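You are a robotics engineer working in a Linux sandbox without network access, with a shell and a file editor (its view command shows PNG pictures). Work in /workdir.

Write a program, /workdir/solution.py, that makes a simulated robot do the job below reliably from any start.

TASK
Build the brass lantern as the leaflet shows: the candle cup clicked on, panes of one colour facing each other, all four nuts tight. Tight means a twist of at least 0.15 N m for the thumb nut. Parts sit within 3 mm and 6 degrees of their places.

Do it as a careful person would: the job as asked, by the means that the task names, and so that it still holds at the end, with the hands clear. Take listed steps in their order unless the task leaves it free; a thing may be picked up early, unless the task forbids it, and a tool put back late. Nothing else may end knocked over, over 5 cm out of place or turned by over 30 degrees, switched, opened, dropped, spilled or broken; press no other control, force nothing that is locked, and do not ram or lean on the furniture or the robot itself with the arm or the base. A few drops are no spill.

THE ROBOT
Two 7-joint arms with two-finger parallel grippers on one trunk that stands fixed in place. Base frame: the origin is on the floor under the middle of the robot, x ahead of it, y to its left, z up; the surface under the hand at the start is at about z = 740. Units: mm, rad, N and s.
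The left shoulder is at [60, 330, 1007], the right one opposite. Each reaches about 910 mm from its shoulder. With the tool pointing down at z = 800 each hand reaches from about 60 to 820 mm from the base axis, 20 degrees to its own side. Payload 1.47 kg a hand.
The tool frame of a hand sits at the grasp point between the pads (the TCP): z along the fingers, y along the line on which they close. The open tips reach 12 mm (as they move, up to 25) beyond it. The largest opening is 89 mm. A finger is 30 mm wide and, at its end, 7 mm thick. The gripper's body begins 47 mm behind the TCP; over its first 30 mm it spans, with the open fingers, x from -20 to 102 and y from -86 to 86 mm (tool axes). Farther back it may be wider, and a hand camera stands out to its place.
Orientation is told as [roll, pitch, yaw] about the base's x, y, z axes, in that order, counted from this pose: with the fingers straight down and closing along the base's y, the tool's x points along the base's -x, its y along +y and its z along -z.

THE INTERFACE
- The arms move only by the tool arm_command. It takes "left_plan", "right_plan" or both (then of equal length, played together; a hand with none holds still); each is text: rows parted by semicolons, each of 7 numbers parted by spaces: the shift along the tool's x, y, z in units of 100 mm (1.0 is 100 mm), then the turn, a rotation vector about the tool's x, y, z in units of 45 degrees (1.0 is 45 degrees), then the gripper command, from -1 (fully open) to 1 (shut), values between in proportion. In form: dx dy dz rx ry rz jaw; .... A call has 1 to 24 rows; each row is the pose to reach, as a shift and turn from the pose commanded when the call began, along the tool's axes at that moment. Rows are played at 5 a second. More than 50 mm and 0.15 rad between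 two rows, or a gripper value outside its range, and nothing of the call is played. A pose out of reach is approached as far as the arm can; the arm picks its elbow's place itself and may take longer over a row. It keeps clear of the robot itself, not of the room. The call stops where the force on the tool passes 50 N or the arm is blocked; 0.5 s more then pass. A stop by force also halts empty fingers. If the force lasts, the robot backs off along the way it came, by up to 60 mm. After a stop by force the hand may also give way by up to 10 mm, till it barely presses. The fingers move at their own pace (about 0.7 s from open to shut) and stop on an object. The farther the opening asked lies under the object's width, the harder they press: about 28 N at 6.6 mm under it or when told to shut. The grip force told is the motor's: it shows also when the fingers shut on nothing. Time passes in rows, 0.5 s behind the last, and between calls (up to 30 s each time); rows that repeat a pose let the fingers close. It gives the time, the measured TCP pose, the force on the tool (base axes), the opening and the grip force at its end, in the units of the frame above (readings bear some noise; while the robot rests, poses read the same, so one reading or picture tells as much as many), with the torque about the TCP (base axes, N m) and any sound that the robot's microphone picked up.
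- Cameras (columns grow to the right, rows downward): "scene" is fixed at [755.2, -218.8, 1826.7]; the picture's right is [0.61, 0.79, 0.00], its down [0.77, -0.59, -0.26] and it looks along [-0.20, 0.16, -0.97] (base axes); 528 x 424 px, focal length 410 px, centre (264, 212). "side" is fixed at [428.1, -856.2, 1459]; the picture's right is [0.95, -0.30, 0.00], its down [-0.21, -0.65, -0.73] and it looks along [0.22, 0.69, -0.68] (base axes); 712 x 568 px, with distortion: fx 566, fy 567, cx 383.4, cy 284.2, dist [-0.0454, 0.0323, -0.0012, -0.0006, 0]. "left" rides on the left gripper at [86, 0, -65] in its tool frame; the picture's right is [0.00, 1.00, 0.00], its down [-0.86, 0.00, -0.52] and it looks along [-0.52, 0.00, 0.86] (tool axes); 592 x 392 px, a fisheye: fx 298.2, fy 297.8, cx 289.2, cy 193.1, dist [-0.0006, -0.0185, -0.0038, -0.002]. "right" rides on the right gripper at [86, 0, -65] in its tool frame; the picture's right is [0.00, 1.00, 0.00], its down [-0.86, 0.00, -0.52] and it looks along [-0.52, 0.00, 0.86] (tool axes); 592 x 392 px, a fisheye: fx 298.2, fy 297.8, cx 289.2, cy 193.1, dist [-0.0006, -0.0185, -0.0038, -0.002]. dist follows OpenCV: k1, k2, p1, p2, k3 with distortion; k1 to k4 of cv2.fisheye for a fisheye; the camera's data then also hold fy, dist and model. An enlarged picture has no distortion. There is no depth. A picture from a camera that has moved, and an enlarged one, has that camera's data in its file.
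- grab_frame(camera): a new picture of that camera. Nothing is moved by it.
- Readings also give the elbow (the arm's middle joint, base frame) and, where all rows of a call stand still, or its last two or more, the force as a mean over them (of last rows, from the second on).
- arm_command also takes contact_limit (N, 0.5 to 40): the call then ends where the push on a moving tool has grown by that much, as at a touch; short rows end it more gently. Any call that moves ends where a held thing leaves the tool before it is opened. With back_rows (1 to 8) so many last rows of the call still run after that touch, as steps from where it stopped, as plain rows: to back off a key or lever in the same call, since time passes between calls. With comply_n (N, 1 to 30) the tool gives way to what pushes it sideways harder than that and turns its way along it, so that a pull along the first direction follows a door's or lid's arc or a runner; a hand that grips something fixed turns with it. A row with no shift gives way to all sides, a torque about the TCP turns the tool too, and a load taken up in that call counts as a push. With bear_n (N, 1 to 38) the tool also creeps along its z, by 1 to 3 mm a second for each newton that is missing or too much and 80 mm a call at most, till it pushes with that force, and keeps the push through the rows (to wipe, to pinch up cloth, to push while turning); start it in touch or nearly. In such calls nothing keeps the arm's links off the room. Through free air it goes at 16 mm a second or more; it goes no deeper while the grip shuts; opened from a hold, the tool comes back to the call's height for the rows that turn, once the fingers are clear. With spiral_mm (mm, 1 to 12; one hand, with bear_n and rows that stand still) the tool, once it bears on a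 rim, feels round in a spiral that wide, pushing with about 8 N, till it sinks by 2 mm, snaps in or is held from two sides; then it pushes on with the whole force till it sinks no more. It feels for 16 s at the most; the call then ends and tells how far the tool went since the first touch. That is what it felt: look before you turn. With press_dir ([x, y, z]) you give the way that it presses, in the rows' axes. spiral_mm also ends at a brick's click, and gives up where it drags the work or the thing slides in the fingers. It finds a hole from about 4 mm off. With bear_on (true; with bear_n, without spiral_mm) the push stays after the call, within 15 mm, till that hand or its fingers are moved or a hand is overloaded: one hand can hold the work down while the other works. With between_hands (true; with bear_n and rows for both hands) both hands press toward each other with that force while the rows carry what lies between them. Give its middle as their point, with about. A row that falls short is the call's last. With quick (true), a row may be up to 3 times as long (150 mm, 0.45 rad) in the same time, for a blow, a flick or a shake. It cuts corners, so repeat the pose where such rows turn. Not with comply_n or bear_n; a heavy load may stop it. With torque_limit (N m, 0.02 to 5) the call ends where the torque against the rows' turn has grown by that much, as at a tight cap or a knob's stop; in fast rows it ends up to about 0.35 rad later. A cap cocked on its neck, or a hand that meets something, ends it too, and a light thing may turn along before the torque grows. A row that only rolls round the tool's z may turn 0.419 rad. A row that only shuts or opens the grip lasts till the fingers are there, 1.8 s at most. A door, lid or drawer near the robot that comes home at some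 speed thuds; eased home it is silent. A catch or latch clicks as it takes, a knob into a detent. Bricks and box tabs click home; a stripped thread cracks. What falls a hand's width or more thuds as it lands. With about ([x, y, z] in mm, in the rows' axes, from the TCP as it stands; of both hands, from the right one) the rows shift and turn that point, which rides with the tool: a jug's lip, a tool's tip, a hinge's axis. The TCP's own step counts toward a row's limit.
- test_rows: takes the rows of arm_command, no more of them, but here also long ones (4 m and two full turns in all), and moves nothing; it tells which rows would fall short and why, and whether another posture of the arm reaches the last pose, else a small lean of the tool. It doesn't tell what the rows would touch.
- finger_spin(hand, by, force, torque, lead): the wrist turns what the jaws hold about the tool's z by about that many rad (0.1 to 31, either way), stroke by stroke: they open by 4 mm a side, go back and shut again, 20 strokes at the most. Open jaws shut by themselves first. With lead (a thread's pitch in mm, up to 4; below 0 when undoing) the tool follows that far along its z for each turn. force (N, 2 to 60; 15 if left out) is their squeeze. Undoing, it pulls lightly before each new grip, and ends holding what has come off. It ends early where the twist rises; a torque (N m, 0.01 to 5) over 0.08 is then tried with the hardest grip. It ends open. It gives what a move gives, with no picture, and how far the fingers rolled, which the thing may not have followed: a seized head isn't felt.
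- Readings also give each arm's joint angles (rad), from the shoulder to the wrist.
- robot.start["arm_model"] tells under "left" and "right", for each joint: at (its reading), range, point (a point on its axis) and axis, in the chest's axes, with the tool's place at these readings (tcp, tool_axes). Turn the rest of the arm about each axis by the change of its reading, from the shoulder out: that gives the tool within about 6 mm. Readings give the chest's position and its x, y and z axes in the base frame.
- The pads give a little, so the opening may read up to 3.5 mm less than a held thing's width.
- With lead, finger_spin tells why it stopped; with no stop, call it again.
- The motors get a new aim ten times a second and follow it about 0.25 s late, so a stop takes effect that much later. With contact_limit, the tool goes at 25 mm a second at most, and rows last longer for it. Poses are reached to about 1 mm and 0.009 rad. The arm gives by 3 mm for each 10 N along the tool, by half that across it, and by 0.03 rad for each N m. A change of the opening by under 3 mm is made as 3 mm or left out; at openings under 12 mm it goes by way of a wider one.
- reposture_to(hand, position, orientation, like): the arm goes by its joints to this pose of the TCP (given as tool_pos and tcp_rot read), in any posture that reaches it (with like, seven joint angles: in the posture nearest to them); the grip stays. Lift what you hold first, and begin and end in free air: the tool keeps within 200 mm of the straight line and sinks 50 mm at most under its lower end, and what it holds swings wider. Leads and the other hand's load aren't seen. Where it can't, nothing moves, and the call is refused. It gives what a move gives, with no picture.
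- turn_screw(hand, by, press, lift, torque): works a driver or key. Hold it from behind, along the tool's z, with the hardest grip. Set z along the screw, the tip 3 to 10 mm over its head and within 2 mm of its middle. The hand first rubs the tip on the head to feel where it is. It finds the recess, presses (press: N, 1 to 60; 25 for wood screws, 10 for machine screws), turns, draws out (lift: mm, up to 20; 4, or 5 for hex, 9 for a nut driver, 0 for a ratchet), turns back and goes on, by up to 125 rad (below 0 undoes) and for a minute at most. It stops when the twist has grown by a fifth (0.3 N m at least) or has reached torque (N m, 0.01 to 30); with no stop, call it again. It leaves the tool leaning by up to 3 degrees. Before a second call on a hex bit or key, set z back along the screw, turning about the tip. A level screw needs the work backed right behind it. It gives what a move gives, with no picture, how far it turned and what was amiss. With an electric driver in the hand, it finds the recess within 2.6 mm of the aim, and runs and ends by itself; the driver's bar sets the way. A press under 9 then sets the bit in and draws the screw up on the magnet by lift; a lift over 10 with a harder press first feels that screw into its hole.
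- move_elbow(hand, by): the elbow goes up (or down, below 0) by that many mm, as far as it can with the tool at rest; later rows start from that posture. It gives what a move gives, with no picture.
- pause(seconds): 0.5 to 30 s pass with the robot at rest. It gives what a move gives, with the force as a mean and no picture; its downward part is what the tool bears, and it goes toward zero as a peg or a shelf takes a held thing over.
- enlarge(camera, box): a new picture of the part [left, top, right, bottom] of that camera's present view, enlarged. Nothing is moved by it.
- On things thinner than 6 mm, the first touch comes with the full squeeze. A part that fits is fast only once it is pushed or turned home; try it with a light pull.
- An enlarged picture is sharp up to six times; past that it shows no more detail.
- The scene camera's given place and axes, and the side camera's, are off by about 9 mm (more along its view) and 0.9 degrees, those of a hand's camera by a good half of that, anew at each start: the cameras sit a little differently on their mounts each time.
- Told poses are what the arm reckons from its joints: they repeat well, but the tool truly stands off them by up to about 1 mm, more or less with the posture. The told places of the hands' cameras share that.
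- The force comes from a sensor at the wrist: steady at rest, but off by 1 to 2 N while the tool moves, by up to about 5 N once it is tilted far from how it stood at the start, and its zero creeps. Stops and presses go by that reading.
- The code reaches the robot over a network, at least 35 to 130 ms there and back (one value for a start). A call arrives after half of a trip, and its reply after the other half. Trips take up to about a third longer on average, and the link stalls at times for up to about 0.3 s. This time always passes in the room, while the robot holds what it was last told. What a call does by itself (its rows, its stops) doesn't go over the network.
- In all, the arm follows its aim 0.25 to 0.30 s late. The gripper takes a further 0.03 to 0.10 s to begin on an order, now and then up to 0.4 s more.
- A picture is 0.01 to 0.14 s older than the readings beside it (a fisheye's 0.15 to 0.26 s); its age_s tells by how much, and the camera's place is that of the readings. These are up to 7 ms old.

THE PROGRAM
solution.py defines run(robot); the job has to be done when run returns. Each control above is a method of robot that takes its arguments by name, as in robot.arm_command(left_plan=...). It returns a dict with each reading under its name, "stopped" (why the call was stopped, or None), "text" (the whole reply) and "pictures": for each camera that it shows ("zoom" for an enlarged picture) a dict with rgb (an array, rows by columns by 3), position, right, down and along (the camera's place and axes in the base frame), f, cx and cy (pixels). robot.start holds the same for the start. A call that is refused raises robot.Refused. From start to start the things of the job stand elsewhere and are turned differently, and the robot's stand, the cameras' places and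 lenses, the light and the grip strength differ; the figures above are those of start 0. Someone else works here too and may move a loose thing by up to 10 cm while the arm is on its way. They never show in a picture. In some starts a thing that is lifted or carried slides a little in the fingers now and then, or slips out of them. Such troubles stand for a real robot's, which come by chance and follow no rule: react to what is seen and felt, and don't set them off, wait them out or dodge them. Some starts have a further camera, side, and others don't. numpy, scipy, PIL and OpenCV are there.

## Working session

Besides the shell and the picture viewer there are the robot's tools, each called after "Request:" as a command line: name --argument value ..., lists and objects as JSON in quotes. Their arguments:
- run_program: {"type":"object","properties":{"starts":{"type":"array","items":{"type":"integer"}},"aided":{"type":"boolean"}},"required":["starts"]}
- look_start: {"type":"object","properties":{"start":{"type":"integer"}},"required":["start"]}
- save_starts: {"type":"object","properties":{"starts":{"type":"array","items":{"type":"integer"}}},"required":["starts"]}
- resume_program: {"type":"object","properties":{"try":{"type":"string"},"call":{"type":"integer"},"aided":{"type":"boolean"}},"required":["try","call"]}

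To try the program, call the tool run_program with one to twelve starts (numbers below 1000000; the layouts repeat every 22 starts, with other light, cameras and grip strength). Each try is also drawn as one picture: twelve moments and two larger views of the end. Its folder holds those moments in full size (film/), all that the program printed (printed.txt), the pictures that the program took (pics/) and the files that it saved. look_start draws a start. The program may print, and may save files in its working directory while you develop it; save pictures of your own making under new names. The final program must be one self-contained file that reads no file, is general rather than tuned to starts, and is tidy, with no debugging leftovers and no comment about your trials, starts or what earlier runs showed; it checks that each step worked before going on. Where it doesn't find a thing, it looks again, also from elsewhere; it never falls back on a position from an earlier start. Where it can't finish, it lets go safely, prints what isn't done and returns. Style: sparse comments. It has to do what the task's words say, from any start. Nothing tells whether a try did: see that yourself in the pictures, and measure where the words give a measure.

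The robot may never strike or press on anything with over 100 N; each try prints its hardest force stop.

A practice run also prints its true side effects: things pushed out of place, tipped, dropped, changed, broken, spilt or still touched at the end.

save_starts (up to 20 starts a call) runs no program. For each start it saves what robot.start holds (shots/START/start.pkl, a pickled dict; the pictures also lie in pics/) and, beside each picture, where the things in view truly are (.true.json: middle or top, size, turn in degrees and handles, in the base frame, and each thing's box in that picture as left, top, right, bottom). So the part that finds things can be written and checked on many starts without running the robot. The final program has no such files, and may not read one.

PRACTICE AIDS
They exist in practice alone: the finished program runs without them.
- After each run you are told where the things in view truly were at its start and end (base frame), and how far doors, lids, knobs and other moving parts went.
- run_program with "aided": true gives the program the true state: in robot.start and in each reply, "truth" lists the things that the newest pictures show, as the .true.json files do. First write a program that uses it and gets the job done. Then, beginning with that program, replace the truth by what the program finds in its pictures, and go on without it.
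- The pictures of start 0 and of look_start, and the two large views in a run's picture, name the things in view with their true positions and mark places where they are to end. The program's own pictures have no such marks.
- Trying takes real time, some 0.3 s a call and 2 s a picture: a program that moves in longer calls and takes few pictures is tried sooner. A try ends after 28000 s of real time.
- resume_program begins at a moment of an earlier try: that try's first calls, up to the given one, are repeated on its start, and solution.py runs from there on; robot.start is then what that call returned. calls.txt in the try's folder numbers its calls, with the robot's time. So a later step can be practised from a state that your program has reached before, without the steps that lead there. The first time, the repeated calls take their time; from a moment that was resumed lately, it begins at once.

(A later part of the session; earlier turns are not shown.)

```bash
cd /workdir; sed -n 301,840p src/h_job.py
```

```text
    def refit(self, part, views, reaches, least):
        """Corrects a loose part's pose, if the views show it near there."""
        slot, others = self.slot_of(part), self.besides(part)
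        if slot is not None:
            seen = part.at(slot).fit(views, others, (1, 0.4, 0.4, 4, 0.3, 0.3), slot @ shift(z=7))
            seen.search(reaches[0]).refine(reaches[1:])
        elif part.propped:
            seen = part.fit(views, others, (2, 2, 1.5, 2, 2, 2)).search(reaches[0]).refine(reaches[1:])
        else:
            rolled = [part.at(frame(part.middle) @ pose) for pose in rests(part)] if part.kind == "nut" else []
            seen = likeliest([part.at(part.pose), *rolled], views, others, reaches)
        if seen.score > least:
            part.pose = seen.pose
        return seen.score > least

    def sight_rack(self, view, slot):
        """Measures the rack's place near a slot; tells by how much it was off."""
        rack = self.loose("rack")[0]
        fit = rack.fit([view], self.parts, (2, 2, 0.3, 0.05, 0.05, 0.5), frame(slot[:3, 3])).search(1.5).refine()
        if fit.score < 0.25:
            raise Mishap("the rack is not where it was", rack)
        change, rack.pose = fit.pose @ inv(rack.pose), fit.pose
        return change

    def sight(self, hand, part):
        """Brings a part's pose up to date from a close picture."""
        if part.seat is not None:
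            return self.sight_lantern(hand.picture(self.foot.corners))
        slot = self.slot_of(part)
        view = hand.picture(part.corners, 22 if slot is None else 45)
        if slot is not None:
            part.pose = self.sight_rack(view, slot) @ slot
        if not self.refit(part, [view], (2, 1.3, 0.8, 0.5), 0.4 if slot is None else 0.25):
            raise Mishap(f"the {part.kind} is not where it was", part)
        if part.kind == "candle" and self.wick_sign(view, part.flipped) > self.wick_sign(view, part.pose):
            part.pose = part.flipped

    def wick_sign(self, view, pose):
        """Over 0 if the view shows a wick on a candle in that pose, under 0 if it shows that there is none."""
        fit = Part("wick", "white", pose).fit([view], self.parts, (0.5, 0.5, 0.5, 0, 0, 0)).search(0.6, 400)
        return sum(e.agreement(0.1).sum() - 0.2 * len(e.index) for e, _ in fit.edges(100))

    def sight_thread(self, hand, seat):
        """The roof has play on the rods, so a nut is aimed by its own rod."""
        rod = Part("thread", "brass", self.foot.pose @ shift(*seat[:2, 3]))
        fit = rod.fit([hand.picture(rod.corners, 25)], self.parts, (1.2, 1.2, 0.3, 0, 0, 0)).search(1).refine()
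        if fit.score > 0.25:
            self.foot.pose = fit.pose @ shift(*-seat[:2, 3])

    @property
    def lantern(self):
        shape = merged([(self.foot.shape, np.eye(4))] + [(part.shape, shift(z=part.rise) @ part.seat) for part in self.built])
        return Part("lantern", "brass", upright(self.foot.pose, 100), shape)

    def lantern_in(self, views):
        """The foot's pose as the views show it, with all that is on it."""
        fit = self.lantern.fit(views, self.besides(self.foot, *self.built), (2.5, 2.5, 1.2, 0.3, 0.3, 1.5))
        if fit.search(2).refine().score < 0.3:
            raise Mishap("the lantern is not where it was", self.foot)
        return fit.pose

    def sight_lantern(self, *views):
        self.foot.pose = self.lantern_in(views)
        for part in self.built:
            part.pose = self.foot.pose @ shift(z=part.rise) @ part.seat

    def find_lantern(self, survey):
        try:
            self.sight_lantern(*survey.showing(self.foot.middle))
        except Mishap:
            for found in survey.find(self.lantern, 1, self.besides(self.foot, *self.built), self.outline):
                turned = heading(found.pose[:3, 0]) - heading(self.foot.pose[:3, 0])
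                self.foot.pose = found.pose @ turn(Z, wrap(turned, np.pi / 2) - turned)
                self.sight_lantern(*survey.showing(self.foot.middle))

    def tied(self, view):
        """The view, shifted so that it shows the lantern where another view did."""
        view.pose = self.foot.pose @ inv(self.lantern_in([view])) @ view.pose
        return view

    def sight_load(self, views, hand):
        """Measures how the part lies in the fingers."""
        part, tool = hand.load, views[0].tool
        part.pose = tool @ hand.in_hand
        near, far = (part.fit(views, self.built, spread, tool @ shift(z=12)).search(spread[0]).search(1.5).refine()
                     for spread in ((1.5, 0.15, 3, 0.3, 1.5, 0.4), (5, 0.2, 8, 0.5, 6, 0.6)))
        fit = far if far.score > near.score + 0.05 else near
        if fit.score < 0.2:
            raise Mishap(f"the {part.kind} is not seen in the fingers")
        part.pose, hand.grasp = fit.pose, hand.grasp._replace(pose=inv(fit.pose) @ tool)

    def second_view(self, hand, points):
        """The other hand's view of the lantern, from across the first hand's line of sight."""
        other = self.other(hand)
        poses = lookouts(other, self.foot.pose)
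        along = abs(unit(((poses @ LENS)[:, :3, 3] - self.foot.middle) * [1, 1, 0]) @ hand.aim[:3, 0])
        away = norm(poses[:, :3, 3] - other.aim[:3, 3], axis=1)
        spines = [apply(T, np.outer(np.arange(0, 301, 50), -Z)) for T in (hand.aim, *poses)]
        apart = np.array([cdist(spines[0], spine).min() for spine in spines[1:]])
        best = (other.strain(poses) + 2 * np.maximum(along - 0.75, 0) + np.minimum(away, 30) / 200
                + np.maximum(240 - apart, 0) / 40).argmin()
        if away[best] > 20:
            self.travel(other, poses[best], "watching")
        view = other.picture(points)
        view.fingers.append((gripper_shape(round(hand.opening)), hand.pose))
        return view

    # ------------------------------------------------------------ picking and placing

    def easiest(self, part, targets, rises, **wishes):
        """The (hand, grasp, target) that takes the part to one of the targets most easily, or None."""
        ways, first = [], part.pose
        for hand, part.pose in [(self.carrier, first)] if self.carrier else product(self.hands, part.twins):
            way = plan(hand, part, targets, rises, self.parts, tries=self.tries, **wishes)
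            if way:
                ways.append((way[0] + 0.1 * (hand.role != "working"), part.pose, (hand, *way[1:])))
        _, part.pose, way = min(ways, key=lambda way: way[0], default=(0, first, None))
        return way

    def take(self, part, choose):
        """Grips the part by the grasp that choose gives; tells the hand and the part's target."""
        hand, grasp, target = choose()
        if hand.load:
            return hand, target
        for _ in range(3):
            hand.width = grasp.opening
            self.travel(hand, part.gripped @ grasp.pose @ shift(z=-HOVER))
            self.sight(hand, part)
            goal = part.gripped @ grasp.pose
            change = inv(hand.aim) @ goal @ shift(z=-HOVER)
            if norm(change[:3, 3]) < 12 and norm(rotvec(change)) < 0.17 and approach_room(grasp.opening, goal, self.parts) > 1.5:
                break
            hand, grasp, target = choose()
        else:
            raise Mishap(f"the {part.kind}'s pose is unclear", part)
        self.check(hand, hand.move(goal @ shift(z=-40)))
        if self.feel(hand, goal, (0, 20)) > 4:
            hand.move(goal @ shift(z=-HOVER))
            raise Mishap(f"the fingers met something beside the {part.kind}", part)
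        if part.kind in SHEETS and grasp.width > 5:
            grasp = self.reach_round_edges(hand, part, grasp)
        if not max(0.55 * grasp.width, grasp.width - 3.5) < hand.grip(0) < grasp.width + 1.8:
            hand.grip(grasp.opening)
            hand.move(goal @ shift(z=-HOVER))
            raise Mishap(f"the fingers missed the {part.kind}", part)
        hand.load, part.seat, part.propped = part, None, False
        hand.grasp = Grasp(grasp.pose, hand.opening, released(grasp.width, grasp.opening))
        return hand, target

    def reach_round_edges(self, hand, part, grasp):
        """Feels for what a flat sheet lies on, so that the fingertips just skim it as they shut."""
        growth = shift(z=tip_depth(grasp.width) - tip_depth(grasp.opening))
        inward = part.pose[:3, 1] * np.sign(part.pose[:3, 1] @ hand.aim[:3, 2])
        self.feel(hand, frame(7 * inward) @ hand.aim @ growth, (0, 8), 3)
        hand.move(frame(-0.2 * inward) @ hand.pose @ inv(growth))
        return grasp._replace(pose=inv(part.pose) @ hand.pose)

    def lift(self, hand):
        if hand.load.corners[:, 2].min() < BOARD + LIFT - 10:
            self.check(hand, hand.move(shift(z=LIFT) @ hand.aim, stride=15, still=0))

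    def let_go(self, hand):
        self.check(hand)
        hand.load = None
        hand.grip(hand.grasp.opening)
        self.withdraw(hand)

    def free_room(self, part, heights):
        """How far each place on the table is from the other parts that stand higher than it."""
        points = np.vstack([apply(other.pose, other.shape.hull) for other in self.besides(part)])
        room = np.zeros(len(heights))
        for height in np.unique(heights):
            tree = cKDTree(points[points[:, 2] > height + 5, :2])
            room[heights == height] = tree.query(self.places[heights == height, :2])[0]
        return room

    def discomfort(self, part, hands):
        """How badly each place on the table suits the part, and whether it is flat, free and in reach."""
        heights = ground(self.places, self.parts)
        size = part.shape.radius + 10
        flat = np.all([ground(self.places + step, self.parts) == heights for step in polygon(size, 0, 8)], 0)
        track = np.linspace(self.foot.pose[:2, 3], self.site, 8)
        room = np.minimum(self.free_room(part, heights), cKDTree(track).query(self.places[:, :2])[0] - 95)
        far = np.min([norm((self.places - hand.shoulder)[:, :2], axis=1) for hand in hands], 0)
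        cost = (2 * np.maximum(abs(far - 590) - 50, 0) + norm(self.places - part.middle, axis=1) / 4
                + 3 * np.maximum(size + 50 - room, 0) + 5 * np.maximum(size + 35 - self.margins, 0))
        return cost, flat & (room > min(size, 50)) & (self.margins > min(size, 50)) & (far < 690)

    def spots(self, part, hands):
        """A few places from which one of the hands can take the part."""
        cost, usable = self.discomfort(part, hands)
        found = []
        while len(found) < 5 and usable.any():
            place = self.places[usable][cost[usable].argmin()]
            found.append(np.r_[place[:2], ground([place], self.parts)])
            usable &= norm(self.places - place, axis=1) > 40
        return found

    def ready(self, part, pose, hands):
        """Whether a hand could reach in over the end of the lying part, as it must to stand it up."""
        axis = pose[:3, 0 if part.kind in SHEETS else 2]
        place = apply(pose, part.shape.middle if part.kind in SHEETS else HOLDS[part.kind][0].place[:3, 3])
        picks = [tool_pose(place + 25 * Z, heading(axis) + flip, 50 * DEG * np.cross(Z, axis)) for flip in (0, np.pi)]
        opening = 88 if part.kind in SHEETS else 40
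        return any(min(hand.strain(T) for hand in hands) < 1.5 and clearance(gripper_shape(opening), T, self.besides(part)) > 8
                   for T in picks)

    def havens(self, part, hands):
        """Groups of poses, with their costs, in which the part can be left for one of the hands; the best first."""
        spots = list(enumerate(self.spots(part, hands)))
        if part.kind in SHEETS:
            others = [other for other in self.besides(part) if other.kind not in TRAYS]
            slots = [(slot, min(norm(slot[:3, 3] - hand.shoulder) for hand in hands) / 200) for slot in self.slots
                     if clearance(SHAPES["pane"], shift(z=14) @ slot, others) > 6]
            yield [(pose, cost) for slot, cost in slots for pose in alike(part.kind, slot)]
            yield [(slot @ turn(Z, face) @ shift(z=44) @ turn(Y, end * np.pi / 2) @ frame(-part.shape.middle), cost)
                   for slot, cost in slots for face in (0, np.pi) for end in (1, -1)]
        else:
            yield [(frame(spot) @ resting(part, 0, yaw), 0.1 * rank) for rank, spot in spots for yaw in range(0, 360, 15)]
        lying = [(frame(spot) @ resting(part, 90, yaw), 0.1 * rank) for rank, spot in spots for yaw in range(0, 360, 20)]
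        lying = [(pose, cost + 2 * (not self.ready(part, pose, hands))) for pose, cost in lying]
        for drop in (0, 6):
            yield [(shift(z=drop) @ pose @ turn(Z, roll), cost) for pose, cost in lying for roll in (0, np.pi)]

    def set_aside(self, part, hands):
        def choose():
            for group in filter(None, self.havens(part, hands)):
                targets, extra = zip(*group)
                way = self.easiest(part, targets, (28,), extra=extra)
                if way:
                    return way
            raise NoWay(f"the {part.kind} can't be gripped", part)

        hand, target = self.take(part, choose)
        self.lift(hand)
        self.travel(hand, shift(z=28) @ target @ hand.grasp.pose)
        view = hand.picture(np.vstack([part.corners, part.at(target).corners]), 20)
        self.sight_load([view], hand)
        slotted = part.kind in SHEETS and abs(target[2, 1]) < 0.5
        if slotted:
            target = frame(self.nudge(hand)) @ self.sight_rack(view, target) @ target
        self.check(hand, hand.move(shift(z=20) @ target @ hand.grasp.pose))
        if self.sink(hand, hand.aim[2, 3] - 24, (4, 18), 4 + 3 * slotted) > 11:
            self.misses += 1
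            raise Mishap(f"the {part.kind} met something on its way down")
        self.let_go(hand)
        part.propped, self.misses = slotted and target[2, 2] < 0.5, 0

    def shove(self, part):
        """Pushes a part that the fingers can't get round towards the open."""
        costs, tree = self.discomfort(part, self.hands)[0], cKDTree(self.places[:, :2])
        options = []
        for hand, first, step, strain in pushes(self.hands, part, self.parts):
            place = tree.query((part.middle + step)[:2])[1]
            if self.margins[place] > 45:
                options.append((strain + costs[place] / 40 + 0.3 * self.tries * RANDOM.random(), hand, first, step))
        if not options:
            raise Mishap(f"the {part.kind} can't be gripped or pushed", part)
        _, hand, first, step = min(options, key=lambda option: option[0])
        hand.width = 0
        self.travel(hand, shift(z=40) @ first)
        if self.feel(hand, first, (0, 15), 3) < 6:
            hand.move(frame(step + 6 * unit(step) + 0.3 * Z) @ hand.aim, stride=8, contact_limit=8)
        self.withdraw(hand)
        raise Mishap(f"the {part.kind} had to be pushed free", part)

    def nudge(self, hand):
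        """A small level shift, another one after each miss."""
        return hand.aim[:3, :2] @ NUDGES[self.misses % len(NUDGES)] * [1, 1, 0]

    # ------------------------------------------------------------ building

    def secure_nuts(self):
        """Moves the nuts that lie on the brink of the board, from where they could roll off the table."""
        self.put_down()
        for nut in sorted(self.loose("nut"), key=lambda nut: nut.middle[0]):
            under = ground(nut.middle + polygon(14, 0, 8), self.parts)
            if np.ptp(under) > 0 and nut.middle[2] > TABLE + 17 and nut.pose[2, 2] < 0.95:
                with suppress(NoWay):
                    self.set_aside(nut, self.hands)

    def choose_site(self):
        """The place for the foot that both arms reach best."""
        far = np.max([norm((self.places - hand.shoulder)[:, :2], axis=1) for hand in self.hands], 0)
        room = self.free_room(self.foot, self.places[:, 2]) * (ground(self.places, self.parts) == TABLE)
        cost = far + 10 * np.maximum(82 - self.margins, 0) + 12 * np.maximum(110 - room, 0)
        self.site = self.places[cost.argmin(), :2]

    def fetch_foot(self):
        """Slides the foot to its site by a rod."""
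        foot = self.foot
        for _ in range(4):
            way = np.r_[self.site - foot.pose[:2, 3], 0]
            if norm(way) < 15:
                return
            rod = max(RODS, key=lambda rod: foot.pose[:3, :2] @ rod @ way)
            lead = foot.pose[:3, :2] @ rod
            angle = wrap(heading(lead) - heading(way))
            swung = 2 * np.arctan(np.tan(angle / 2) * np.exp(-norm(way) / 200)) - angle
            pull = frame(way + rot(Z * swung) @ lead - lead)
            options = []
            for hand, quarter, pitch in product(self.hands, range(4), (0, 10, 20, 30)):
                grasp = tool_pose((*rod, 124), quarter * np.pi / 2) @ turn(Y, pitch * DEG) @ shift(z=-12)
                T = foot.pose @ grasp
                cost = sum(hand.strain(P) for P in (T, T @ shift(z=-80), pull @ T)) + 0.1 * (hand.role != "working")
                options.append((cost, hand, grasp))
            _, hand, grasp = min(options, key=lambda option: option[0])
            hand.width = 30
            self.travel(hand, foot.pose @ grasp @ shift(z=-75))
            self.sight_lantern(hand.picture(foot.corners))
            self.check(hand, hand.move(foot.pose @ grasp @ shift(z=-55)))
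            if self.feel(hand, foot.pose @ grasp, ()) > 4 or not 5 < hand.grip(0) < 9:
                raise Mishap("the fingers missed the rod", foot)
            stopped = hand.move(shift(z=1) @ pull @ hand.aim, stride=14)
            hand.grip(30)
            pivot = hand.pose @ inv(grasp) @ shift(*rod, 124)
            self.check(hand, hand.move(hand.aim @ shift(z=-75), still=2))
            view = hand.picture()
            guesses = [foot.at(shift(*pivot[:2, 3], TABLE) @ turn(Z, heading(foot.pose[:3, 0]) + extra * DEG) @ shift(*-rod))
                       for extra in range(-50, 51, 4)]
            foot.pose = likeliest(guesses, [view], self.besides(foot), (3, 2, 1)).pose
            self.sight_lantern(view)
            self.check(hand, stopped)

    def height_over(self, part, seat):
        """How far over the seat the part is; infinite if it isn't in line with it."""
        offset = inv(self.foot.pose @ seat) @ part.pose
        return offset[2, 3] if norm(offset[:2, 3]) < 3 and offset[2, 2] > 0.99 else np.inf

    def measure(self, hand):
        """Measures the lantern and the load over it, from two sides."""
        part = hand.load
        points = np.vstack([part.corners, self.foot.corners])
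        own, second = hand.picture(points, 12), self.second_view(hand, points)
        if part.kind == "roof":
            # The roof hides the lantern from its own hand, so it is the roof that ties the views together.
            self.sight_load([own], hand)
            seen = part.fit([second], self.built, (2, 2, 2, 0.3, 0.3, 0.3)).search(2).refine().pose
            second.pose = part.pose @ inv(seen) @ second.pose
            self.sight_lantern(own, second)
        else:
            self.sight_lantern(own)
            self.sight_load([own, self.tied(second)], hand)

    def line_up(self, hand, seat, depth):
        """Brings the load to just over the mouth of its seat."""
        def over(rise):
            return self.foot.pose @ shift(z=rise) @ seat @ hand.grasp.pose

        self.travel(hand, over(OVER_RODS - seat[2, 3]))
        self.measure(hand)
        if seat[2, 3] + depth < POST_TOP_Z:
            self.check(hand, hand.move(over(OVER_RODS - seat[2, 3]), still=0))
            self.check(hand, hand.move(over(depth + 14), contact_limit=4, still=2))
            self.sight_lantern(hand.picture(self.foot.corners[self.foot.corners[:, 2] < TABLE + 40], 12))
        elif hand.load.kind == "nut":
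            self.sight_thread(hand, seat)
        self.check(hand, hand.move(frame(self.nudge(hand)) @ over(depth + 7), stride=20))

    def thread(self, hand, seat, depth):
        """Starts a sheet into its grooves. A corner that catches turns it almost unfelt, so it is looked at."""
        self.sink(hand, hand.aim[2, 3] - 18, (4, 11), 7)
        self.measure(hand)
        corners = apply(inv(self.foot.pose @ seat) @ hand.load.pose, [(-42.5, 0, 0), (42.5, 0, 0)])
        if corners[:, 2].max() > depth - 3 or np.ptp(corners[:, 2]) > 5 or self.height_over(hand.load, seat) > depth:
            self.misses += 1
            raise Mishap(f"the {hand.load.kind} didn't enter its grooves")

    def lower(self, hand, seat, depth, gap):
        """Lowers the load into its seat, whose mouth is depth over it, or to the gap over it."""
        home, kind = hand.pose[2, 3] - (hand.load.pose - self.foot.pose @ seat)[2, 3], hand.load.kind
        first = gap or {"nut": 5, "candle": 2}.get(kind, 4)
        for _ in range(4):
            short = first + self.sink(hand, home + first, (depth - first,), 20 if kind == "candle" else 12)
            if not first + 3 < short < depth - 4 or kind == "nut":
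                break
            hand.move(frame(0.15 * hand.read("force") * [1, 1, 0] + 2 * Z) @ hand.aim, still=0)
        if short > depth - 4:
            self.misses += 1
            raise Mishap(f"the {kind} didn't go in")
        if not gap and short < 6:
            self.sink(hand, home - 5, (0, 8), 5)

    def click_on(self, hand):
        for force in (30, 38):
            hand.play([shift(z=-2 * k) @ hand.aim for k in range(1, 16)], contact_limit=force)
            if "snap" in self.readings["text"] or self.feel(hand, shift(z=7) @ hand.aim, (0, 5), 3) > 2:
                return
        raise Mishap("the cup didn't click on")

    def screw_down(self, hand, seat):
        lowest = (self.foot.pose @ seat)[2, 3] + 34
        hand.load, hand.width = None, hand.grasp.opening
        for _ in range(7):
            if hand.aim[2, 3] < lowest and hand.opening > hand.grasp.width + 4:
                self.check(hand, hand.move(shift(z=lowest + 2 - hand.aim[2, 3]) @ hand.aim))
            if "twist" in (hand.act("finger_spin", by=16, lead=PITCH, torque=TWIST)["stopped"] or ""):
                return True
        return False

    def confirm(self, hand, part, seat):
        """Looks whether the part is in its seat, and how far down."""
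        points = np.vstack([part.corners, self.foot.corners])
        views = [] if part.kind == "roof" else [hand.picture(points, 12)]
        return self.seen_in(part, seat, [self.tied(view) for view in views + [self.second_view(hand, points)]])

    def candidates(self):
        """The parts that could go in next, the most urgent first."""
        begun = [part for part in self.built if not part.home]
        if self.carrier or begun:
            return [self.carrier.load] if self.carrier else begun
        wanted = {step[:2] for step in self.due}
        if not any(self.loose(*sort) for sort in wanted):
            self.search([])
        return sorted((part for sort in wanted for part in self.loose(*sort)),
                      key=lambda part: (not part.propped, min(norm(part.middle - hand.shoulder) for hand in self.hands)))

    def fetch(self, part, seats, gap):
        """Takes the part by a grasp that lets it go into its seat, after setting it down another way if need be."""
        def choose():
            base = self.foot.pose @ shift(z=gap)
            way = self.easiest(part, [base @ seat for seat in seats], (OVER_RODS - seats[0][2, 3] - gap,),
                               allowed=from_above if part.kind == "nut" else lambda poses: poses[:, 2, 2] < -0.7)
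            if not way:
                raise NoWay(f"the {part.kind} can't be taken to its place", part)
            return way[0], way[1], inv(base) @ way[2]

        for _ in range(3):
            try:
                return self.take(part, choose)
            except NoWay:
                if part.seat is not None:
                    raise
                top = self.foot.pose @ tool_pose((*seats[0][:2, 3], OVER_RODS + 2 * part.shape.middle[2] + 10), 0)
                hands = sorted(self.hands, key=lambda hand: -hand.posture(top)[0])
                self.set_aside(part, hands if hands[1].posture(top)[0] > 15 else hands[:1])
        return self.take(part, choose)

    def put_in(self, part, seats):
        """Takes the part into its seat as far as one grasp allows; tells whether it is home."""
        kind, depth = part.kind, HEIGHTS[part.kind][0] - seats[0][2, 3]
        begun = part.seat is not None
        gap = PANEL_GAP * (kind == "panel")
        hand, seat = self.fetch(part, [part.seat] if begun else seats, gap)
        if not begun:
            self.lift(hand)
            self.line_up(hand, seat, depth)
            if kind in SHEETS:
                self.thread(hand, seat, depth)
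        self.lower(hand, seat, depth, gap)
        if kind == "cup":
            self.click_on(hand)
        part.fast = kind != "nut" or self.screw_down(hand, seat)
        self.let_go(hand)
        if not self.confirm(hand, part, seat):
            raise Mishap(f"the {kind} is not in its place", part)
        return part.home

    def fit_next(self):
        parts = self.candidates()
        for part in parts:
            step = next(step for step in self.due if step.colour == part.colour and (part.seat is None or fills(part, step)))
            try:
                if not any(self.put_in(part, seats_of(step)) for _ in range(2)):
                    raise Mishap(f"the {part.kind} is not home")
                return
            except NoWay:
                if self.carrier or part.seat is not None:
                    raise
        if not parts:
            raise Mishap(f"no {self.due[0].kind} is to be found")
        self.shove(parts[self.tries % len(parts)])

    def recover(self, mishap):
        for hand in sorted(self.hands, key=lambda hand: hand.role == "working"):
            if hand.role == "watching" and self.tries > 2:
                self.park(hand)
            if hand.role == "working":
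                if not hand.load and hand.width == 0:
                    hand.grip(hand.grasp.opening if hand.grasp else 30)
                self.withdraw(hand)
        part = mishap.part
        if part:
            views = self.look_round(part.middle)
            if part.kind in HEIGHTS and part in self.besides(self.carrier and self.carrier.load):
                if part.seat is None or not self.seen_in(part, part.seat, views):
                    self.parts.remove(part)
                    self.refuted.append(part)
            self.register(Survey(views, WORK_AREA), True)
            if self.lacking(part.kind, part.colour):
                self.search(views)

    def persist(self, step, *arguments):
        """Does the step, and tries again after each mishap."""
        trouble, self.misses = None, 0
        for self.tries in range(14):
            try:
                if trouble:
                    self.recover(trouble)
                return step(*arguments)
            except Mishap as mishap:
                trouble = mishap
        raise trouble

    def build(self):
        self.take_stock()
        if not self.loose("foot"):
            raise Mishap("the foot is not to be found")
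        self.choose_site()
        self.persist(self.secure_nuts)
        self.persist(self.fetch_foot)
        while self.undone:
            self.persist(self.fit_next)

    def put_down(self):
        if self.carrier:
            self.set_aside(self.carrier.load, self.hands)

    def stand_clear(self):
        for hand in sorted(self.hands, key=lambda hand: hand.role != "working"):
            self.park(hand)


def from_above(poses):
    return (poses[:, 2, 2] < -0.998) & (poses[:, 2, 3] > 31) & (abs(poses[:, :2, 3]).max(1) < 2.5)


def run(robot):
    builder = Builder(robot)
    for stage in (builder.build, lambda: builder.persist(builder.put_down), lambda: builder.persist(builder.stand_clear)):
        try:
            stage()
        except (Mishap, robot.Refused) as trouble:
            print(f"Gave up: {trouble}.")
    left = [step.kind for step in builder.undone]
    print(f"Not fitted: {', '.join(left)}." if left else "The lantern is built.")
```

```bash
cd /workdir; cat dev/build.sh dev/dbg.py dev/trace.py dev/e5.py dev/e6.py dev/e9.py dev/fast.py dev/inject.py dev/e7.py dev/lg.py dev/ed.py
```

```text
#!/bin/bash
cd /workdir; if [ -n "$1" ]; then cat src/*.py dev/dbg.py dev/trace.py dev/$1.py > solution.py; else cat src/*.py > solution.py; fi; python3 -m py_compile solution.py && wc -l solution.py

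# ---- development hooks
import pickle as _pk, time as _tm, json as _js
_LOG=open('log.txt','w',buffering=1); _T0=_tm.time()
def log(*a): print(*a,file=_LOG)
def r1(v,n=1): return np.round(np.asarray(v,float),n).tolist()
def pstr(T): return '%s R%s'%(r1(T[:3,3]),r1(rotvec(T)/DEG))
_call=Hand.call
NCALL=[0]
def _logged(self,control,**k):
    r=_call(self,control,**k); NCALL[0]+=1
    if control in('enlarge','grab_frame'):
        return r
    extra={a:b for a,b in k.items() if not a.endswith('_plan') and a!='hand'}
    n=k.get(self.name+'_plan','').count(';')+1
    tail=[l[:16] if 'as was asked' in l and k.get('contact_limit') else l[:400] for l in r['text'].split('\n') if not l.startswith(('time','left_','right_','chest','left joints','right joints','truth','stops so far'))]
    log('  #%d %.0fs/%.0f %s %s n%d %s -> %s F%s T%s op%s/%s q%s %s'%(NCALL[0],r.get('time',0),_tm.time()-_T0,self.name[0],control[:5],n,extra or '',r1(self.read('tool_pos')),r1(self.read('force')),r1(self.read('torque'),2),self.opening,self.read('gripper_force'),r1(self.read('joint angles')),tail or ''))
    return r
Hand.call=_logged
def draw(view,items,others=(),name=None):
    im=view.rgb[...,::-1].copy()
    for k,(shape,pose) in enumerate(items):
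        e=Edges(view,shape,pose,[o for o in others if o[0] is not shape],500)
        for u in e.pixels: cv2.circle(im,(int(u[0]*16),int(u[1]*16)),10,[(0,255,0),(255,0,255),(0,255,255)][k%3],-1,cv2.LINE_AA,4)
    if name: cv2.imwrite('d%03d_%s.jpg'%(NCALL[0],name),im,[1,92])
    return im
def truth(readings,name): return [t for t in readings['truth'] if t['name']==name]
def tpose(t): return shift(*t['centre'][:2],t['foot_top_z'][0])@turn(Z,t['yaw']*DEG)
_play=Hand.play
def _pl(self,poses,**k):
    r=_play(self,poses,**k); m=self.pose; g=poses[-1]
    _LOG.seek(_LOG.tell()-1); log(' e%s%s'%(r1(m[:3,3]-g[:3,3]),r1(rotvec(m@inv(g))/DEG,2))); return r
Hand.play=_pl

# ---- tracing
import traceback as _tb
_refine=Fit.refine
LASTFIT=[]
def _ref(self,*a,**k):
    r=_refine(self,*a,**k); LASTFIT.append(self); del LASTFIT[:-40]; return r
Fit.refine=_ref
_pic=Hand.picture
VIEWS=[]; PICLOG=open('views.txt','w',buffering=1)
def _p(self,*a,**k):
    v=_pic(self,*a,**k); v.n=NCALL[0]; VIEWS.append(v); del VIEWS[:-3]; print(NCALL[0],self.name,self.opening,file=PICLOG); return v
Hand.picture=_p
def _wrap(cls,name,after):
    f=getattr(cls,name)
    def g(self,*a,**k):
        t=_tm.time(); before=after(self,'pre',a,None)
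        try: r=f(self,*a,**k)
        except Mishap as e:
            log('  !!',name,e); after(self,'fail',a,before); raise
        after(self,'post',a,(before,r,_tm.time()-t)); return r
    setattr(cls,name,g)
def tnear(b,part):
    tt=[t for t in b.readings.get('truth',[]) if KIND.get(t['name'])==part.kind]
    if not tt: return ''
    t=min(tt,key=lambda t:norm(t['centre']-part.middle)); return 'truth d%s yaw %s tilt %s z%s'%(r1(part.middle-t['centre']),t['yaw'],t['tilt'],t['foot_top_z'])
KIND={'lantern foot':'foot','short candle':'candle','corner post':'post','pierced panel':'panel','orange pane':'pane','blue pane':'pane','domed roof':'roof','candle cup':'cup'}
def listing(b):
    for p in b.parts:
        if p.seat is None: log('    P',p.kind,p.colour,'propped'*p.propped,r1(p.middle),'%.2f'%p.score,'tilt %.0f'%(np.arccos(np.clip(p.pose[2,2],-1,1))/DEG),tnear(b,p))
    log('    missing',[(s.kind,s.colour,b.lacking(s.kind,s.colour)) for s in b.missing()])
def _sight(b,when,a,x):
    hand,part=a[:2]
    if when=='pre': return part.pose
    log('  sight',part.kind,pstr(part.pose),'scores',[round(float(f.score),2) for f in LASTFIT[-(4 if part.kind=='nut' else 1):]],tnear(b,part))
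    draw(VIEWS[-1],[(part.shape,part.pose)],[(p.shape,p.pose) for p in b.parts if p is not part],part.kind)
_wrap(Builder,'sight',_sight)
def _lant(b,when,a,x):
    if when=='pre': return b.foot.pose
    f=LASTFIT[-1]; loads=[(h.load.shape,h.load.pose) for h in b.hands if h.load]
    log('  lantern',pstr(f.pose),'score %.2f'%f.score,'step',r1(f.step[:3]),r1(f.step[3:]/DEG,2),tnear(b,b.foot))
    it=[(f.shape,f.pose)]
    if f.score<0.45:
      for k,v in enumerate(a[0]): draw(v,it,it+loads,'lantern%d'%k)
_wrap(Builder,'lantern_in',_lant)
def _load(b,when,a,x):
    views,hand=a
    if when=='pre': return hand.in_hand
    f=max(LASTFIT[-2:],key=lambda f:f.score+0.05*(f is LASTFIT[-2])); log('  load score',[round(float(f.score),2) for f in LASTFIT[-2:]],'step',r1(f.step[:3],2),r1(f.step[3:]/DEG,2),'doubt',r1(f.doubt[:3],2),r1(f.doubt[3:]/DEG,2))
    for k,v in enumerate(views): draw(v,[(f.shape,f.pose)],[],'load%d'%k)
_wrap(Builder,'sight_load',_load)
def _conf(b,when,a,x):
    hand,part,seat=a
    if when=='pre': return
    fs=[f for f in LASTFIT if f.shape is part.shape and f.views[-1] is VIEWS[-1]]
    if not fs: return
    f=max(fs,key=lambda f:f.score)
    log('  confirm',part.kind,[round(float(f.score),2) for f in fs[:8]],'best %.2f'%f.score,pstr(inv(b.foot.pose@seat)@f.pose),'n',[len(e.index) for e,_ in f.edges(500)],tnear(b,part))
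    for k,v in enumerate(f.views): draw(v,[(f.shape,f.pose)],f.others,'confirm%d'%k)
_wrap(Builder,'confirm',_conf)
def _res(name):
    def h(b,when,a,x):
        if when=='post': log('  %s ->'%name,x[1] if name!='take' else (x[1][0].name,pstr(x[1][0].in_hand)),'%.1fs'%x[2])
    return h
def _meas(b,when,a,x):
    if when!='post': return
    part=a[0].load; tt=b.readings.get('truth',[])
    f=[t for t in tt if KIND.get(t['name'])=='foot']; p=[t for t in tt if KIND.get(t['name'])==part.kind]
    if f and p:
        t=min(p,key=lambda t:norm(t['centre']-part.middle)); d=(part.middle-b.foot.middle)-(np.array(t['centre'])-f[0]['centre'])
        log('  RELERR',part.kind,r1(d@np.array([unit(a[0].pose[:3,0]*[1,1,0]),unit(a[0].pose[:3,1]*[1,1,0]),Z]).T),'tilt',t['tilt'],'est %.1f'%(np.arccos(min(part.pose[2,2],1))/DEG))
_wrap(Builder,'measure',_meas)
def _rack(b,when,a,x):
    if when=='pre': return
    f=LASTFIT[-1]; log('  rack score %.2f'%f.score,'step',r1(f.step[:3]),r1(f.step[3:]/DEG,2),'doubt',r1(f.doubt[:3],2))
_wrap(Builder,'sight_rack',_rack)
for _n in ('feel','take','screw_down','thread','lower','shove','set_aside'): _wrap(Builder,_n,_res(_n))
def _reg(b,when,a,x):
    if when=='pre': save(b,'reg%d'%NCALL[0],[v.n for v in a[0].views])
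    else: log('  register',when,x and '%.1fs'%x[2]); listing(b)
_wrap(Builder,'register',_reg)
def _rec(b,when,a,x):
    if when=='pre':
        log('MISHAP',NCALL[0],'try',b.tries,a[0]); print('mishap',NCALL[0],'%.0fs'%b.readings.get('time',0),a[0]); MISHAP[:]=[a[0]]; save(b,'m%d'%NCALL[0])
MISHAP=[]
_wrap(Builder,'recover',_rec)
def _pers(b,when,a,x):
    if when=='pre': log('STEP',len(b.built),a[0].__name__,a[1:3]); save(b,'%s%d'%(a[0].__name__[:3],len(b.built)))
_wrap(Builder,'persist',_pers)
_plan=plan
def plan(hand,part,*a,**k):
    t=_tm.time(); r=_plan(hand,part,*a,**k)
    log('  plan',hand.name,part.kind,r1(part.middle),r and ('cost %.2f'%r[0],pstr(r[1].pose),r[1].opening,'pick',r1(hand.posture(part.pose@r[1].pose),2),r1((part.pose@r[1].pose)[:3,2],2),'place',r1(hand.posture(r[2]@r[1].pose),2),r1((r[2]@r[1].pose)[:3,2],2)),'%.1fs'%(_tm.time()-t)); return r
def _enc(b,v):
    if isinstance(v,Part): return ('PART',b.parts.index(v) if v in b.parts else None)
    if isinstance(v,Grasp): return ('GRASP',tuple(v))
    return v
def _dec(b,v):
    if isinstance(v,tuple) and len(v)==2 and isinstance(v[0],str):
        if v[0]=='PART': return None if v[1] is None else b.parts[v[1]]
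        if v[0]=='GRASP': return Grasp(*v[1])
    return v
def save(b,tag,extra=None):
    st={'parts':[{k:v for k,v in p.__dict__.items() if k!='shape'} for p in b.parts],'n':NCALL[0],'extra':extra,'truth':b.readings.get('truth'),
        'readings':{k:v for k,v in b.readings.items() if k!='pictures'},'mishap':MISHAP and (str(MISHAP[0]),_enc(b,MISHAP[0].part)),
        'more':{k:_enc(b,v) for k,v in b.__dict__.items() if k not in('parts','hands','readings','robot','refuted') and not callable(v)},
        'hands':[{k:_enc(b,v) for k,v in h.__dict__.items() if k not in('robot','readings')} for h in b.hands]}
    for h in st['hands']: h['camera']=dict(h['camera'],rgb=h['camera']['rgb'].shape)
    _pk.dump(st,open('st_%s.pkl'%tag,'wb')); log('=== saved',tag,'call',NCALL[0],'time',b.readings.get('time'),'real %.0f'%(_tm.time()-_T0),'cpu %.0f rss %d'%(_tm.process_time(),__import__('resource').getrusage(0).ru_maxrss/1024))
def restore(robot,f):
    st=_pk.load(open('/workdir/runs/'+f,'rb')); b=Builder.__new__(Builder); b.robot=robot; b.readings=dict(st['readings']); b.parts=[]
    if robot: b.readings.update(robot.start)
    b.refuted=[]
    for d in st['parts']: p=Part(d['kind'],d['colour']); p.__dict__.update({k:v for k,v in d.items() if k!='home'}); b.parts.append(p)
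    b.hands=[]
    for d in st['hands']:
        if 'lens' in d: d['camera']=d.pop('lens'); d['lenses']=[LENS]
        h=Hand.__new__(Hand); h.drift=1.0; h.__dict__.update({k:_dec(b,v) for k,v in d.items()}); h.robot=robot; h.readings=b.readings; b.hands.append(h)
        h.camera=dict(h.camera,rgb=np.zeros(h.camera['rgb'],np.uint8))
    NCALL[0]=st['n']; b.__dict__.update({k:_dec(b,v) for k,v in st['more'].items()})
    global ST; ST=st
    for p,d in zip(b.parts,st['parts']):
        if 'propped' not in d: p.propped=False
        if 'fast' not in d: p.fast=p.seat is not None
    if st['mishap']: MISHAP[:]=[Mishap(st['mishap'][0],_dec(b,st['mishap'][1]))]
    return b
_run=run
def run(robot):
    try: _run(robot)
    except Exception as e:
        log(_tb.format_exc()); print(_tb.format_exc()[-500:])
exec(open('/workdir/dev/fast.py').read())
_run=run
def run(robot):
    try: _run(robot)
    except Exception as e:
        log(_tb.format_exc()); print(_tb.format_exc()[-500:])
exec(open('/workdir/dev/fast.py').read())
exec(open('/workdir/dev/inject.py').read())
import os
RNG=np.random.default_rng(int(os.getcwd().split('start')[-1])+1000)
CHANCE=dict(cup=.6,candle=.6,post=.3,panel=.35,pane=.35,roof=.6,nut=.35)
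_pi=Builder.put_in; SEEN=set()
def _pd(self,part,seats):
    key=len(self.undone)
    if key not in SEEN:
        SEEN.add(key)
        if RNG.random()<CHANCE[part.kind]: DROP[0]=int(RNG.integers(1,18)); log('DROP planned',part.kind,DROP[0])
    try: return _pi(self,part,seats)
    finally: DROP[0]=None
Builder.put_in=_pd
_ms=Builder.measure
def _m2(self,hand): DROP[0]=None; return _ms(self,hand)
Builder.measure=_m2
_w=Builder.recover
def _quiet(self,m):
    import io,contextlib
    with contextlib.redirect_stdout(io.StringIO()): return _w(self,m)
Builder.recover=_quiet
_ps=Builder.persist
def _p2(self,*a):
    k=self.undone and self.undone[0].kind
    try: return _ps(self,*a)
    finally:
        if self.tries: print(k,'tries',self.tries,'call',NCALL[0],end='; ')
Builder.persist=_p2
_run=run
def run(robot):
    try: _run(robot)
    except Exception as e:
        log(_tb.format_exc()); print(_tb.format_exc()[-500:])

def _quick(self,hand,seat):
    hand.load.fake=True; hand.load,hand.width=None,hand.grasp.opening; return True
Builder.screw_down=_quick
_home=Part.home.fget
Part.home=property(lambda s:(s.seat is not None and getattr(s,'fake',False)) or _home(s))

# ---- injected drops (development only)
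_rows=Hand.rows
DROP=[None]
def _rw(self,poses):
    r=_rows(self,poses)
    if DROP[0] is not None and self.load:
        rows=r[self.name+'_plan'].split(';'); k=DROP[0]
        if k<len(rows):
            j=np.clip(1-2*(self.grasp.width+14)/WIDEST,-1,1)
            rows=rows[:k+4]; rows+=rows[-1:]*(k+4-len(rows)); n=len(rows)
            poses[:]=[poses[min(i,len(poses)-1)] for i in range(n)]
            rows=[' '.join(x.split()[:6]+['%.5f'%j]) if i>=k else x for i,x in enumerate(rows)]
            r={self.name+'_plan':';'.join(rows)}; DROP[0]=None; self.dropped=True
        else: DROP[0]-=len(rows)
    return r
Hand.rows=_rw
_play2=Hand.play
def _pl2(self,poses,**k):
    poses=list(poses); self.dropped=False; r=_play2(self,poses,**k)
    if self.dropped:
        log('  INJECTED drop of',self.load.kind,r1(self.pose[:3,3])); self.grip(0); return 'the held thing left the tool'
    return r
Hand.play=_pl2
def run(robot):
    try:
        b=restore(robot,'016_start7/st_m80.pkl'); h=b.hands[1]; part=h.load
        h.move(shift(z=15)@h.aim,still=2); A=h.aim
        for d in (0,.3,.6,.9,1.2,1.5,1.2,.9,.6,0):
            h.play([shift(d,0,0)@A]*2); p0=h.pose[:3,3]
            v=h.picture(b.foot.corners[b.foot.corners[:,2]<TABLE+40],12); T=Builder.lantern_in(b,[v])
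            log('>> cmd',d,'read',r1(p0-A[:3,3],2),'after',r1(h.pose[:3,3]-A[:3,3],2),'cam',r1(v.tool[:3,3]-A[:3,3],2),'seen',r1(apply(inv(T),v.tool[:3,3])@b.foot.pose[:3,:3].T+b.foot.pose[:3,3]-A[:3,3],2))
        C=shift(566.2-A[0,3],-5.2-A[1,3],0)@A
        for d in ((0,0),(.7,0),(1.4,0),(2.2,0),(3.2,0),(-1.4,0),(-2.2,0),(0,1.4),(0,-1.4),(0,2.4)):
            h.move(shift(*d,-6)@C,still=2); f0=h.read('force'); t0=h.read('torque')
            s=b.sink(h,840,(10,),12); log('>> d',d,'short',r1(s),r1(h.pose[:3,3]),'F',r1(h.read('force')-f0))
            if s>2:
                h.play([shift(z=-3)@h.aim]*3); log('>>    pressed',r1(h.pose[:3,3]),'F',r1(h.read('force')-f0),'T',r1(h.read('torque')-t0,2))
                h.play([shift(z=-3)@h.aim]*3); log('>>    pressed',r1(h.pose[:3,3]),'F',r1(h.read('force')-f0),'T',r1(h.read('torque')-t0,2))
            h.move(shift(z=858-h.aim[2,3])@h.aim,stride=8,still=2)
        v=h.picture(b.foot.corners); log('>>',b.readings['truth'][:3])
    except Exception as e:
        log(_tb.format_exc()); print(_tb.format_exc()[-500:])
import sys,re
run,a,b=sys.argv[1],int(sys.argv[2]),int(sys.argv[3]); kind=sys.argv[4]; full=len(sys.argv)>5
n=0
for l in open(f'/workdir/runs/{run}/log.txt'):
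    m=re.match(r'  #(\d+)',l)
    if m: n=int(m[1])
    if not a<=n<=b: continue
    l=l.rstrip().replace(', ',',')
    if m:
        if full: print(re.sub(r' q\[.*?\]| T\[.*?\]| e\[.*$','',l)[:200])
    elif l.startswith('    P'):
        if f'P {kind} ' in l and (full or 'prop' in l or not re.search(r'tilt [0-4] ',l)): print(l[:150])
    elif re.match(r'MISHAP|  INJ|  sight|  confirm|  take|  set_aside|  shove',l) or (full and not l.startswith(('===','  plan'))): print(l[:175])
def sub(p,*pairs):
    p='/workdir/'+p; s=open(p).read()
    for a,b in pairs:
        assert s.count(a)==1,(p,a,s.count(a))
        s=s.replace(a,b)
    open(p,'w').write(s)
def between(p,a,b,new):
    p='/workdir/'+p; s=open(p).read(); i=s.index(a); j=s.index(b,i) if b else len(s)
    open(p,'w').write(s[:i]+new+s[j:])
```

```bash
cd /workdir; cat dev/off.py dev/t24.py dev/t34.py dev/m.py; ls runs | tail -30; df -h . | tail -1; du -sh runs
```

```text
import glob,os,time,pickle,sys
src=''.join(open(f).read() for f in sorted(glob.glob('/workdir/src/*.py')))
os.chdir('/workdir/v')
exec(compile(src,'/workdir/v/all.py','exec')); open('/workdir/v/all.py','w').write(src)
exec(open('/workdir/dev/dbg0.py').read())
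KIND={'lantern foot':'foot','short candle':'candle','corner post':'post','pierced panel':'panel','orange pane':'pane','blue pane':'pane','domed roof':'roof','candle cup':'cup'}
def load(run):
    pics,tr=pickle.load(open(f'/workdir/runs/{run}/survey.pkl','rb'))
    T={}
    for t in tr: T[(t['name'],*t['centre'])]=t
    f=f'/workdir/runs/{run}/mount.pkl'
    if not os.path.exists(f):
        m={}
        for h in pics:
            t0=time.time(); m[h]=calibrate([View(p,np.eye(4)) for p in pics[h]]); print(run,h,pstr(m[h]),round(time.time()-t0,1),'s')
        pickle.dump(m,open(f,'wb'))
    m=pickle.load(open(f,'rb'))
    return {h:[View(p,m[h]) for p in pics[h]] for h in pics},list(T.values())
RUNS=[os.path.basename(os.path.dirname(f)) for f in sorted(glob.glob('/workdir/runs/*/survey.pkl'))]
def rect(v,F,ra,rb,res,grid=10):
    A,B=np.meshgrid(np.arange(ra[0],ra[1],res),np.arange(rb[1],rb[0],-res))
    u=v.project(apply(F,np.dstack([A,B,0*A]))).astype(np.float32)
    im=cv2.remap(v.rgb[...,::-1].copy(),u[...,0],u[...,1],cv2.INTER_CUBIC); o=im.copy()
    for x in np.arange(np.ceil(ra[0]/grid)*grid,ra[1],grid):
        c=int(round((x-ra[0])/res)); cv2.line(o,(c,0),(c,9999),(0,255,0))
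        if round(x/grid)%2==0:
            for q in(im,o): cv2.putText(q,'%g'%x,(c+1,10),0,.35,(255,255,255))
    for y in np.arange(np.ceil(rb[0]/grid)*grid,rb[1],grid):
        c=int(round((rb[1]-y)/res)); cv2.line(o,(0,c),(9999,c),(0,255,0))
        if round(y/grid)%2==0:
            for q in(im,o): cv2.putText(q,'%g'%y,(1,c-1),0,.35,(255,255,255))
    return cv2.addWeighted(im,.8,o,.2,0)
def tile(ims,cols,out):
    H=max(i.shape[0] for i in ims);W=max(i.shape[1] for i in ims)
    o=np.zeros((H*((len(ims)+cols-1)//cols),W*cols,3),np.uint8)
    for k,i in enumerate(ims): o[k//cols*H:k//cols*H+i.shape[0],k%cols*W:k%cols*W+i.shape[1]]=i
    cv2.imwrite(out,o)
import json
class Stub: pass
_tr=open('/workdir/dev/trace.py').read(); import pickle as _pk; NCALL=[0]; MISHAP=[]
exec(_tr[_tr.index('def _enc'):])
def state(run,tag): return restore(None,f'{run}/st_{tag}.pkl')
def picfile(run,n):
    fs=[f for f in sorted(glob.glob(f'/workdir/runs/{run}/pics/*.png'),key=lambda f:int(f.split('/')[-1].split('_')[0])) if '/000_' not in f]
    rows=[l.split() for l in open(f'/workdir/runs/{run}/views.txt')]
    return {int(r[0]):(f,r[1],float(r[2])) for r,f in zip(rows[::-1],fs[::-1])}[n]
def pic(run,n,b):
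    f,name,opening=picfile(run,n); d=json.load(open(f[:-3]+'json')); d['rgb']=cv2.imread(f)[...,::-1].copy()
    for k in('position','right','down','along','dist'):
        if k in d: d[k]=np.array(d[k])
    hand=b.hands[name=='right']; v=View(d,hand.lens,hand.mount,opening,hand.table); v.n=n
    return v
def draw2(view,items,size=None,others=()):
    im=view.rgb[...,::-1].copy()
    for k,(shape,pose) in enumerate(items):
        for u in Edges(view,shape,pose,others,500).pixels: cv2.circle(im,(int(u[0]*16),int(u[1]*16)),10,[(0,255,0),(255,0,255)][k%2],-1,cv2.LINE_AA,4)
    return cv2.resize(im,(size,size*im.shape[0]//im.shape[1]),interpolation=cv2.INTER_AREA) if size else im
__name__='x'; exec(open('/workdir/dev/t21.py').read())
kinds=sys.argv[1].split(','); part_of=sys.argv[2:] 
extra={}
for run,tag in CASES:
    if part_of and run.split('start')[1] not in part_of: continue
    b,e,views,odd=case(run,tag)
    if e['kind'] not in kinds: continue
    odd=[t for t in odd if all(norm(np.array(t['centre'])-c.middle)>12 for c in extra.get(run,[]))]
    b.parts+=extra.get(run,[]); keep=list(b.parts)
    if not odd or odd[-1]['centre'][2]<700: continue
    t=odd[-1]; c=np.array(t['centre']); t0=time.time()
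    b.missing=lambda:[Part(e['kind'],e['colour'])]; b.lacking=lambda k,c_:1-sum(p not in keep for p in b.parts)
    b.register(Survey(views,WORK_AREA),True); new=[p for p in b.parts if p not in keep]; t1=time.time()
    head='%s %s %s t%d lost%d '%(run[9:],tag[4:],e['kind'],t['tilt'],len([p for p in keep if p not in b.parts]))
    if not new: print(head,'NOT FOUND'); continue
    p=new[0]; tb=np.arccos(np.clip(p.pose[2,2],-1,1))/DEG; head+='%s %.2f d%.1f t%.0f %.0fs '%('prop'*p.propped,p.score,norm(p.middle-c),tb,t1-t0)
    if norm(p.middle-c)>6: print(head,'WRONG'); continue
    extra.setdefault(run,[]).append(p); pickle.dump(p.pose,open(f'/workdir/runs/{run}/found_{tag}.pkl','wb'))
    b.parts=[q for q in b.parts if q is p or q not in extra[run]]
    if p.kind=='pane': b.parts=[q for q in b.parts if q.kind!='panel']
    step=[s for s in STEPS if s[:2]==(p.kind,p.colour)][0]; seats=seats_of(step); b.tries=0
    way=b.easiest(p,[b.foot.pose@s for s in seats],(OVER_RODS-seats[0][2,3],),allowed=lambda poses:poses[:,2,2]<-0.7); res='direct'
    if not way:
        for k,g in enumerate(b.havens(p,b.hands)):
            if g:
                way=b.easiest(p,[a for a,_ in g],(28,),extra=[c for _,c in g]); res='haven%d'%k
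                if way: break
    t2=time.time()
    if way: print(head,res,way[0].name,'w',way[1].width,'lean %.0f %.0f'%tuple(np.arccos(-(T@way[1].pose)[2,2])/DEG for T in(p.pose,way[2])),'%.0fs'%(t2-t1),flush=True)
    else:
        costs,tree=b.discomfort(p,b.hands)[0],cKDTree(b.places[:,:2]); o=[(s+costs[tree.query((p.middle+st)[:2])[1]]/40,h.name,r1(st,0),r1(f[:3,3],0)) for h,f,st,s in pushes(b.hands,p,b.parts) if b.margins[tree.query((p.middle+st)[:2])[1]]>45]
        print(head,'PUSH',len(o),o and min(o)[1:],'%.0fs %.0fs'%(t2-t1,time.time()-t2),flush=True)
exec(open('/workdir/dev/off.py').read())
for run in sys.argv[1:]:
    out=[]
    for k in range(19):
        try: b=state(run,'fit%d'%k)
        except FileNotFoundError: continue
        for p in b.built:
            if p.kind=='nut': p.rise=0
            p.fast=True
        if not b.undone: continue
        b.tries=0; b.search=lambda v:None; res=[]
        for part in b.candidates()[:4]:
            if part.seat is not None: continue
            step=next(s for s in b.due if s.colour==part.colour); seats=seats_of(step); gap=PANEL_GAP*(part.kind=='panel'); base=b.foot.pose@shift(z=gap)
            ways=[plan(h,part,[base@s for s in seats],(OVER_RODS-seats[0][2,3]-gap,),b.parts,allowed=from_above if part.kind=='nut' else lambda poses:poses[:,2,2]<-0.7) for h in b.hands]
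            c=min([w[0] for w in ways if w],default=None)
            if c is None and part.kind=='nut':
                for g in filter(None,b.havens(part,b.hands)):
                    ws=[plan(h,part,[a for a,_ in g],(28,),b.parts,extra=[c for _,c in g]) for h in b.hands]
                    c=min([w[0] for w in ws if w],default=None); res.append('h'); break
            res.append('X' if c is None else '%.1f'%c)
            if c is not None: break
        out.append(step.kind[:4]+':'+'/'.join(res))
    print(run,' '.join(out),flush=True)
import sys,cv2,numpy as np
# usage: m.py out cols scale files...
out,cols,sc=sys.argv[1],int(sys.argv[2]),float(sys.argv[3])
ims=[]
for f in sys.argv[4:]:
    im=cv2.imread(f); im=cv2.resize(im,None,fx=sc,fy=sc,interpolation=cv2.INTER_CUBIC if sc>1 else cv2.INTER_AREA)
    cv2.putText(im,f.split('/')[-1][:-4],(3,14),0,.5,(255,255,255),1); ims.append(im)
H=max(i.shape[0] for i in ims);W=max(i.shape[1] for i in ims)
o=np.zeros((H*((len(ims)+cols-1)//cols),W*cols,3),np.uint8)
for k,i in enumerate(ims): o[k//cols*H:k//cols*H+i.shape[0],k%cols*W:k%cols*W+i.shape[1]]=i
cv2.imwrite(out,o)
016_start7
016_start8
016_start9
017_start7
018_start0
018_start1
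018_start10
018_start11
018_start3
018_start4
018_start5
018_start6
018_start8
018_start9
019_start22
019_start23
019_start24
019_start25
019_start26
019_start35
019_start36
019_start39
020_start44
020_start45
020_start46
020_start47
020_start48
020_start49
020_start50
020_start51
/dev/vda        252G  5.6G   76G   7% /
4.0G	runs
```

```bash
cd /workdir; cp -r src src_v020; dev/build.sh
```

```text
2092 solution.py
```

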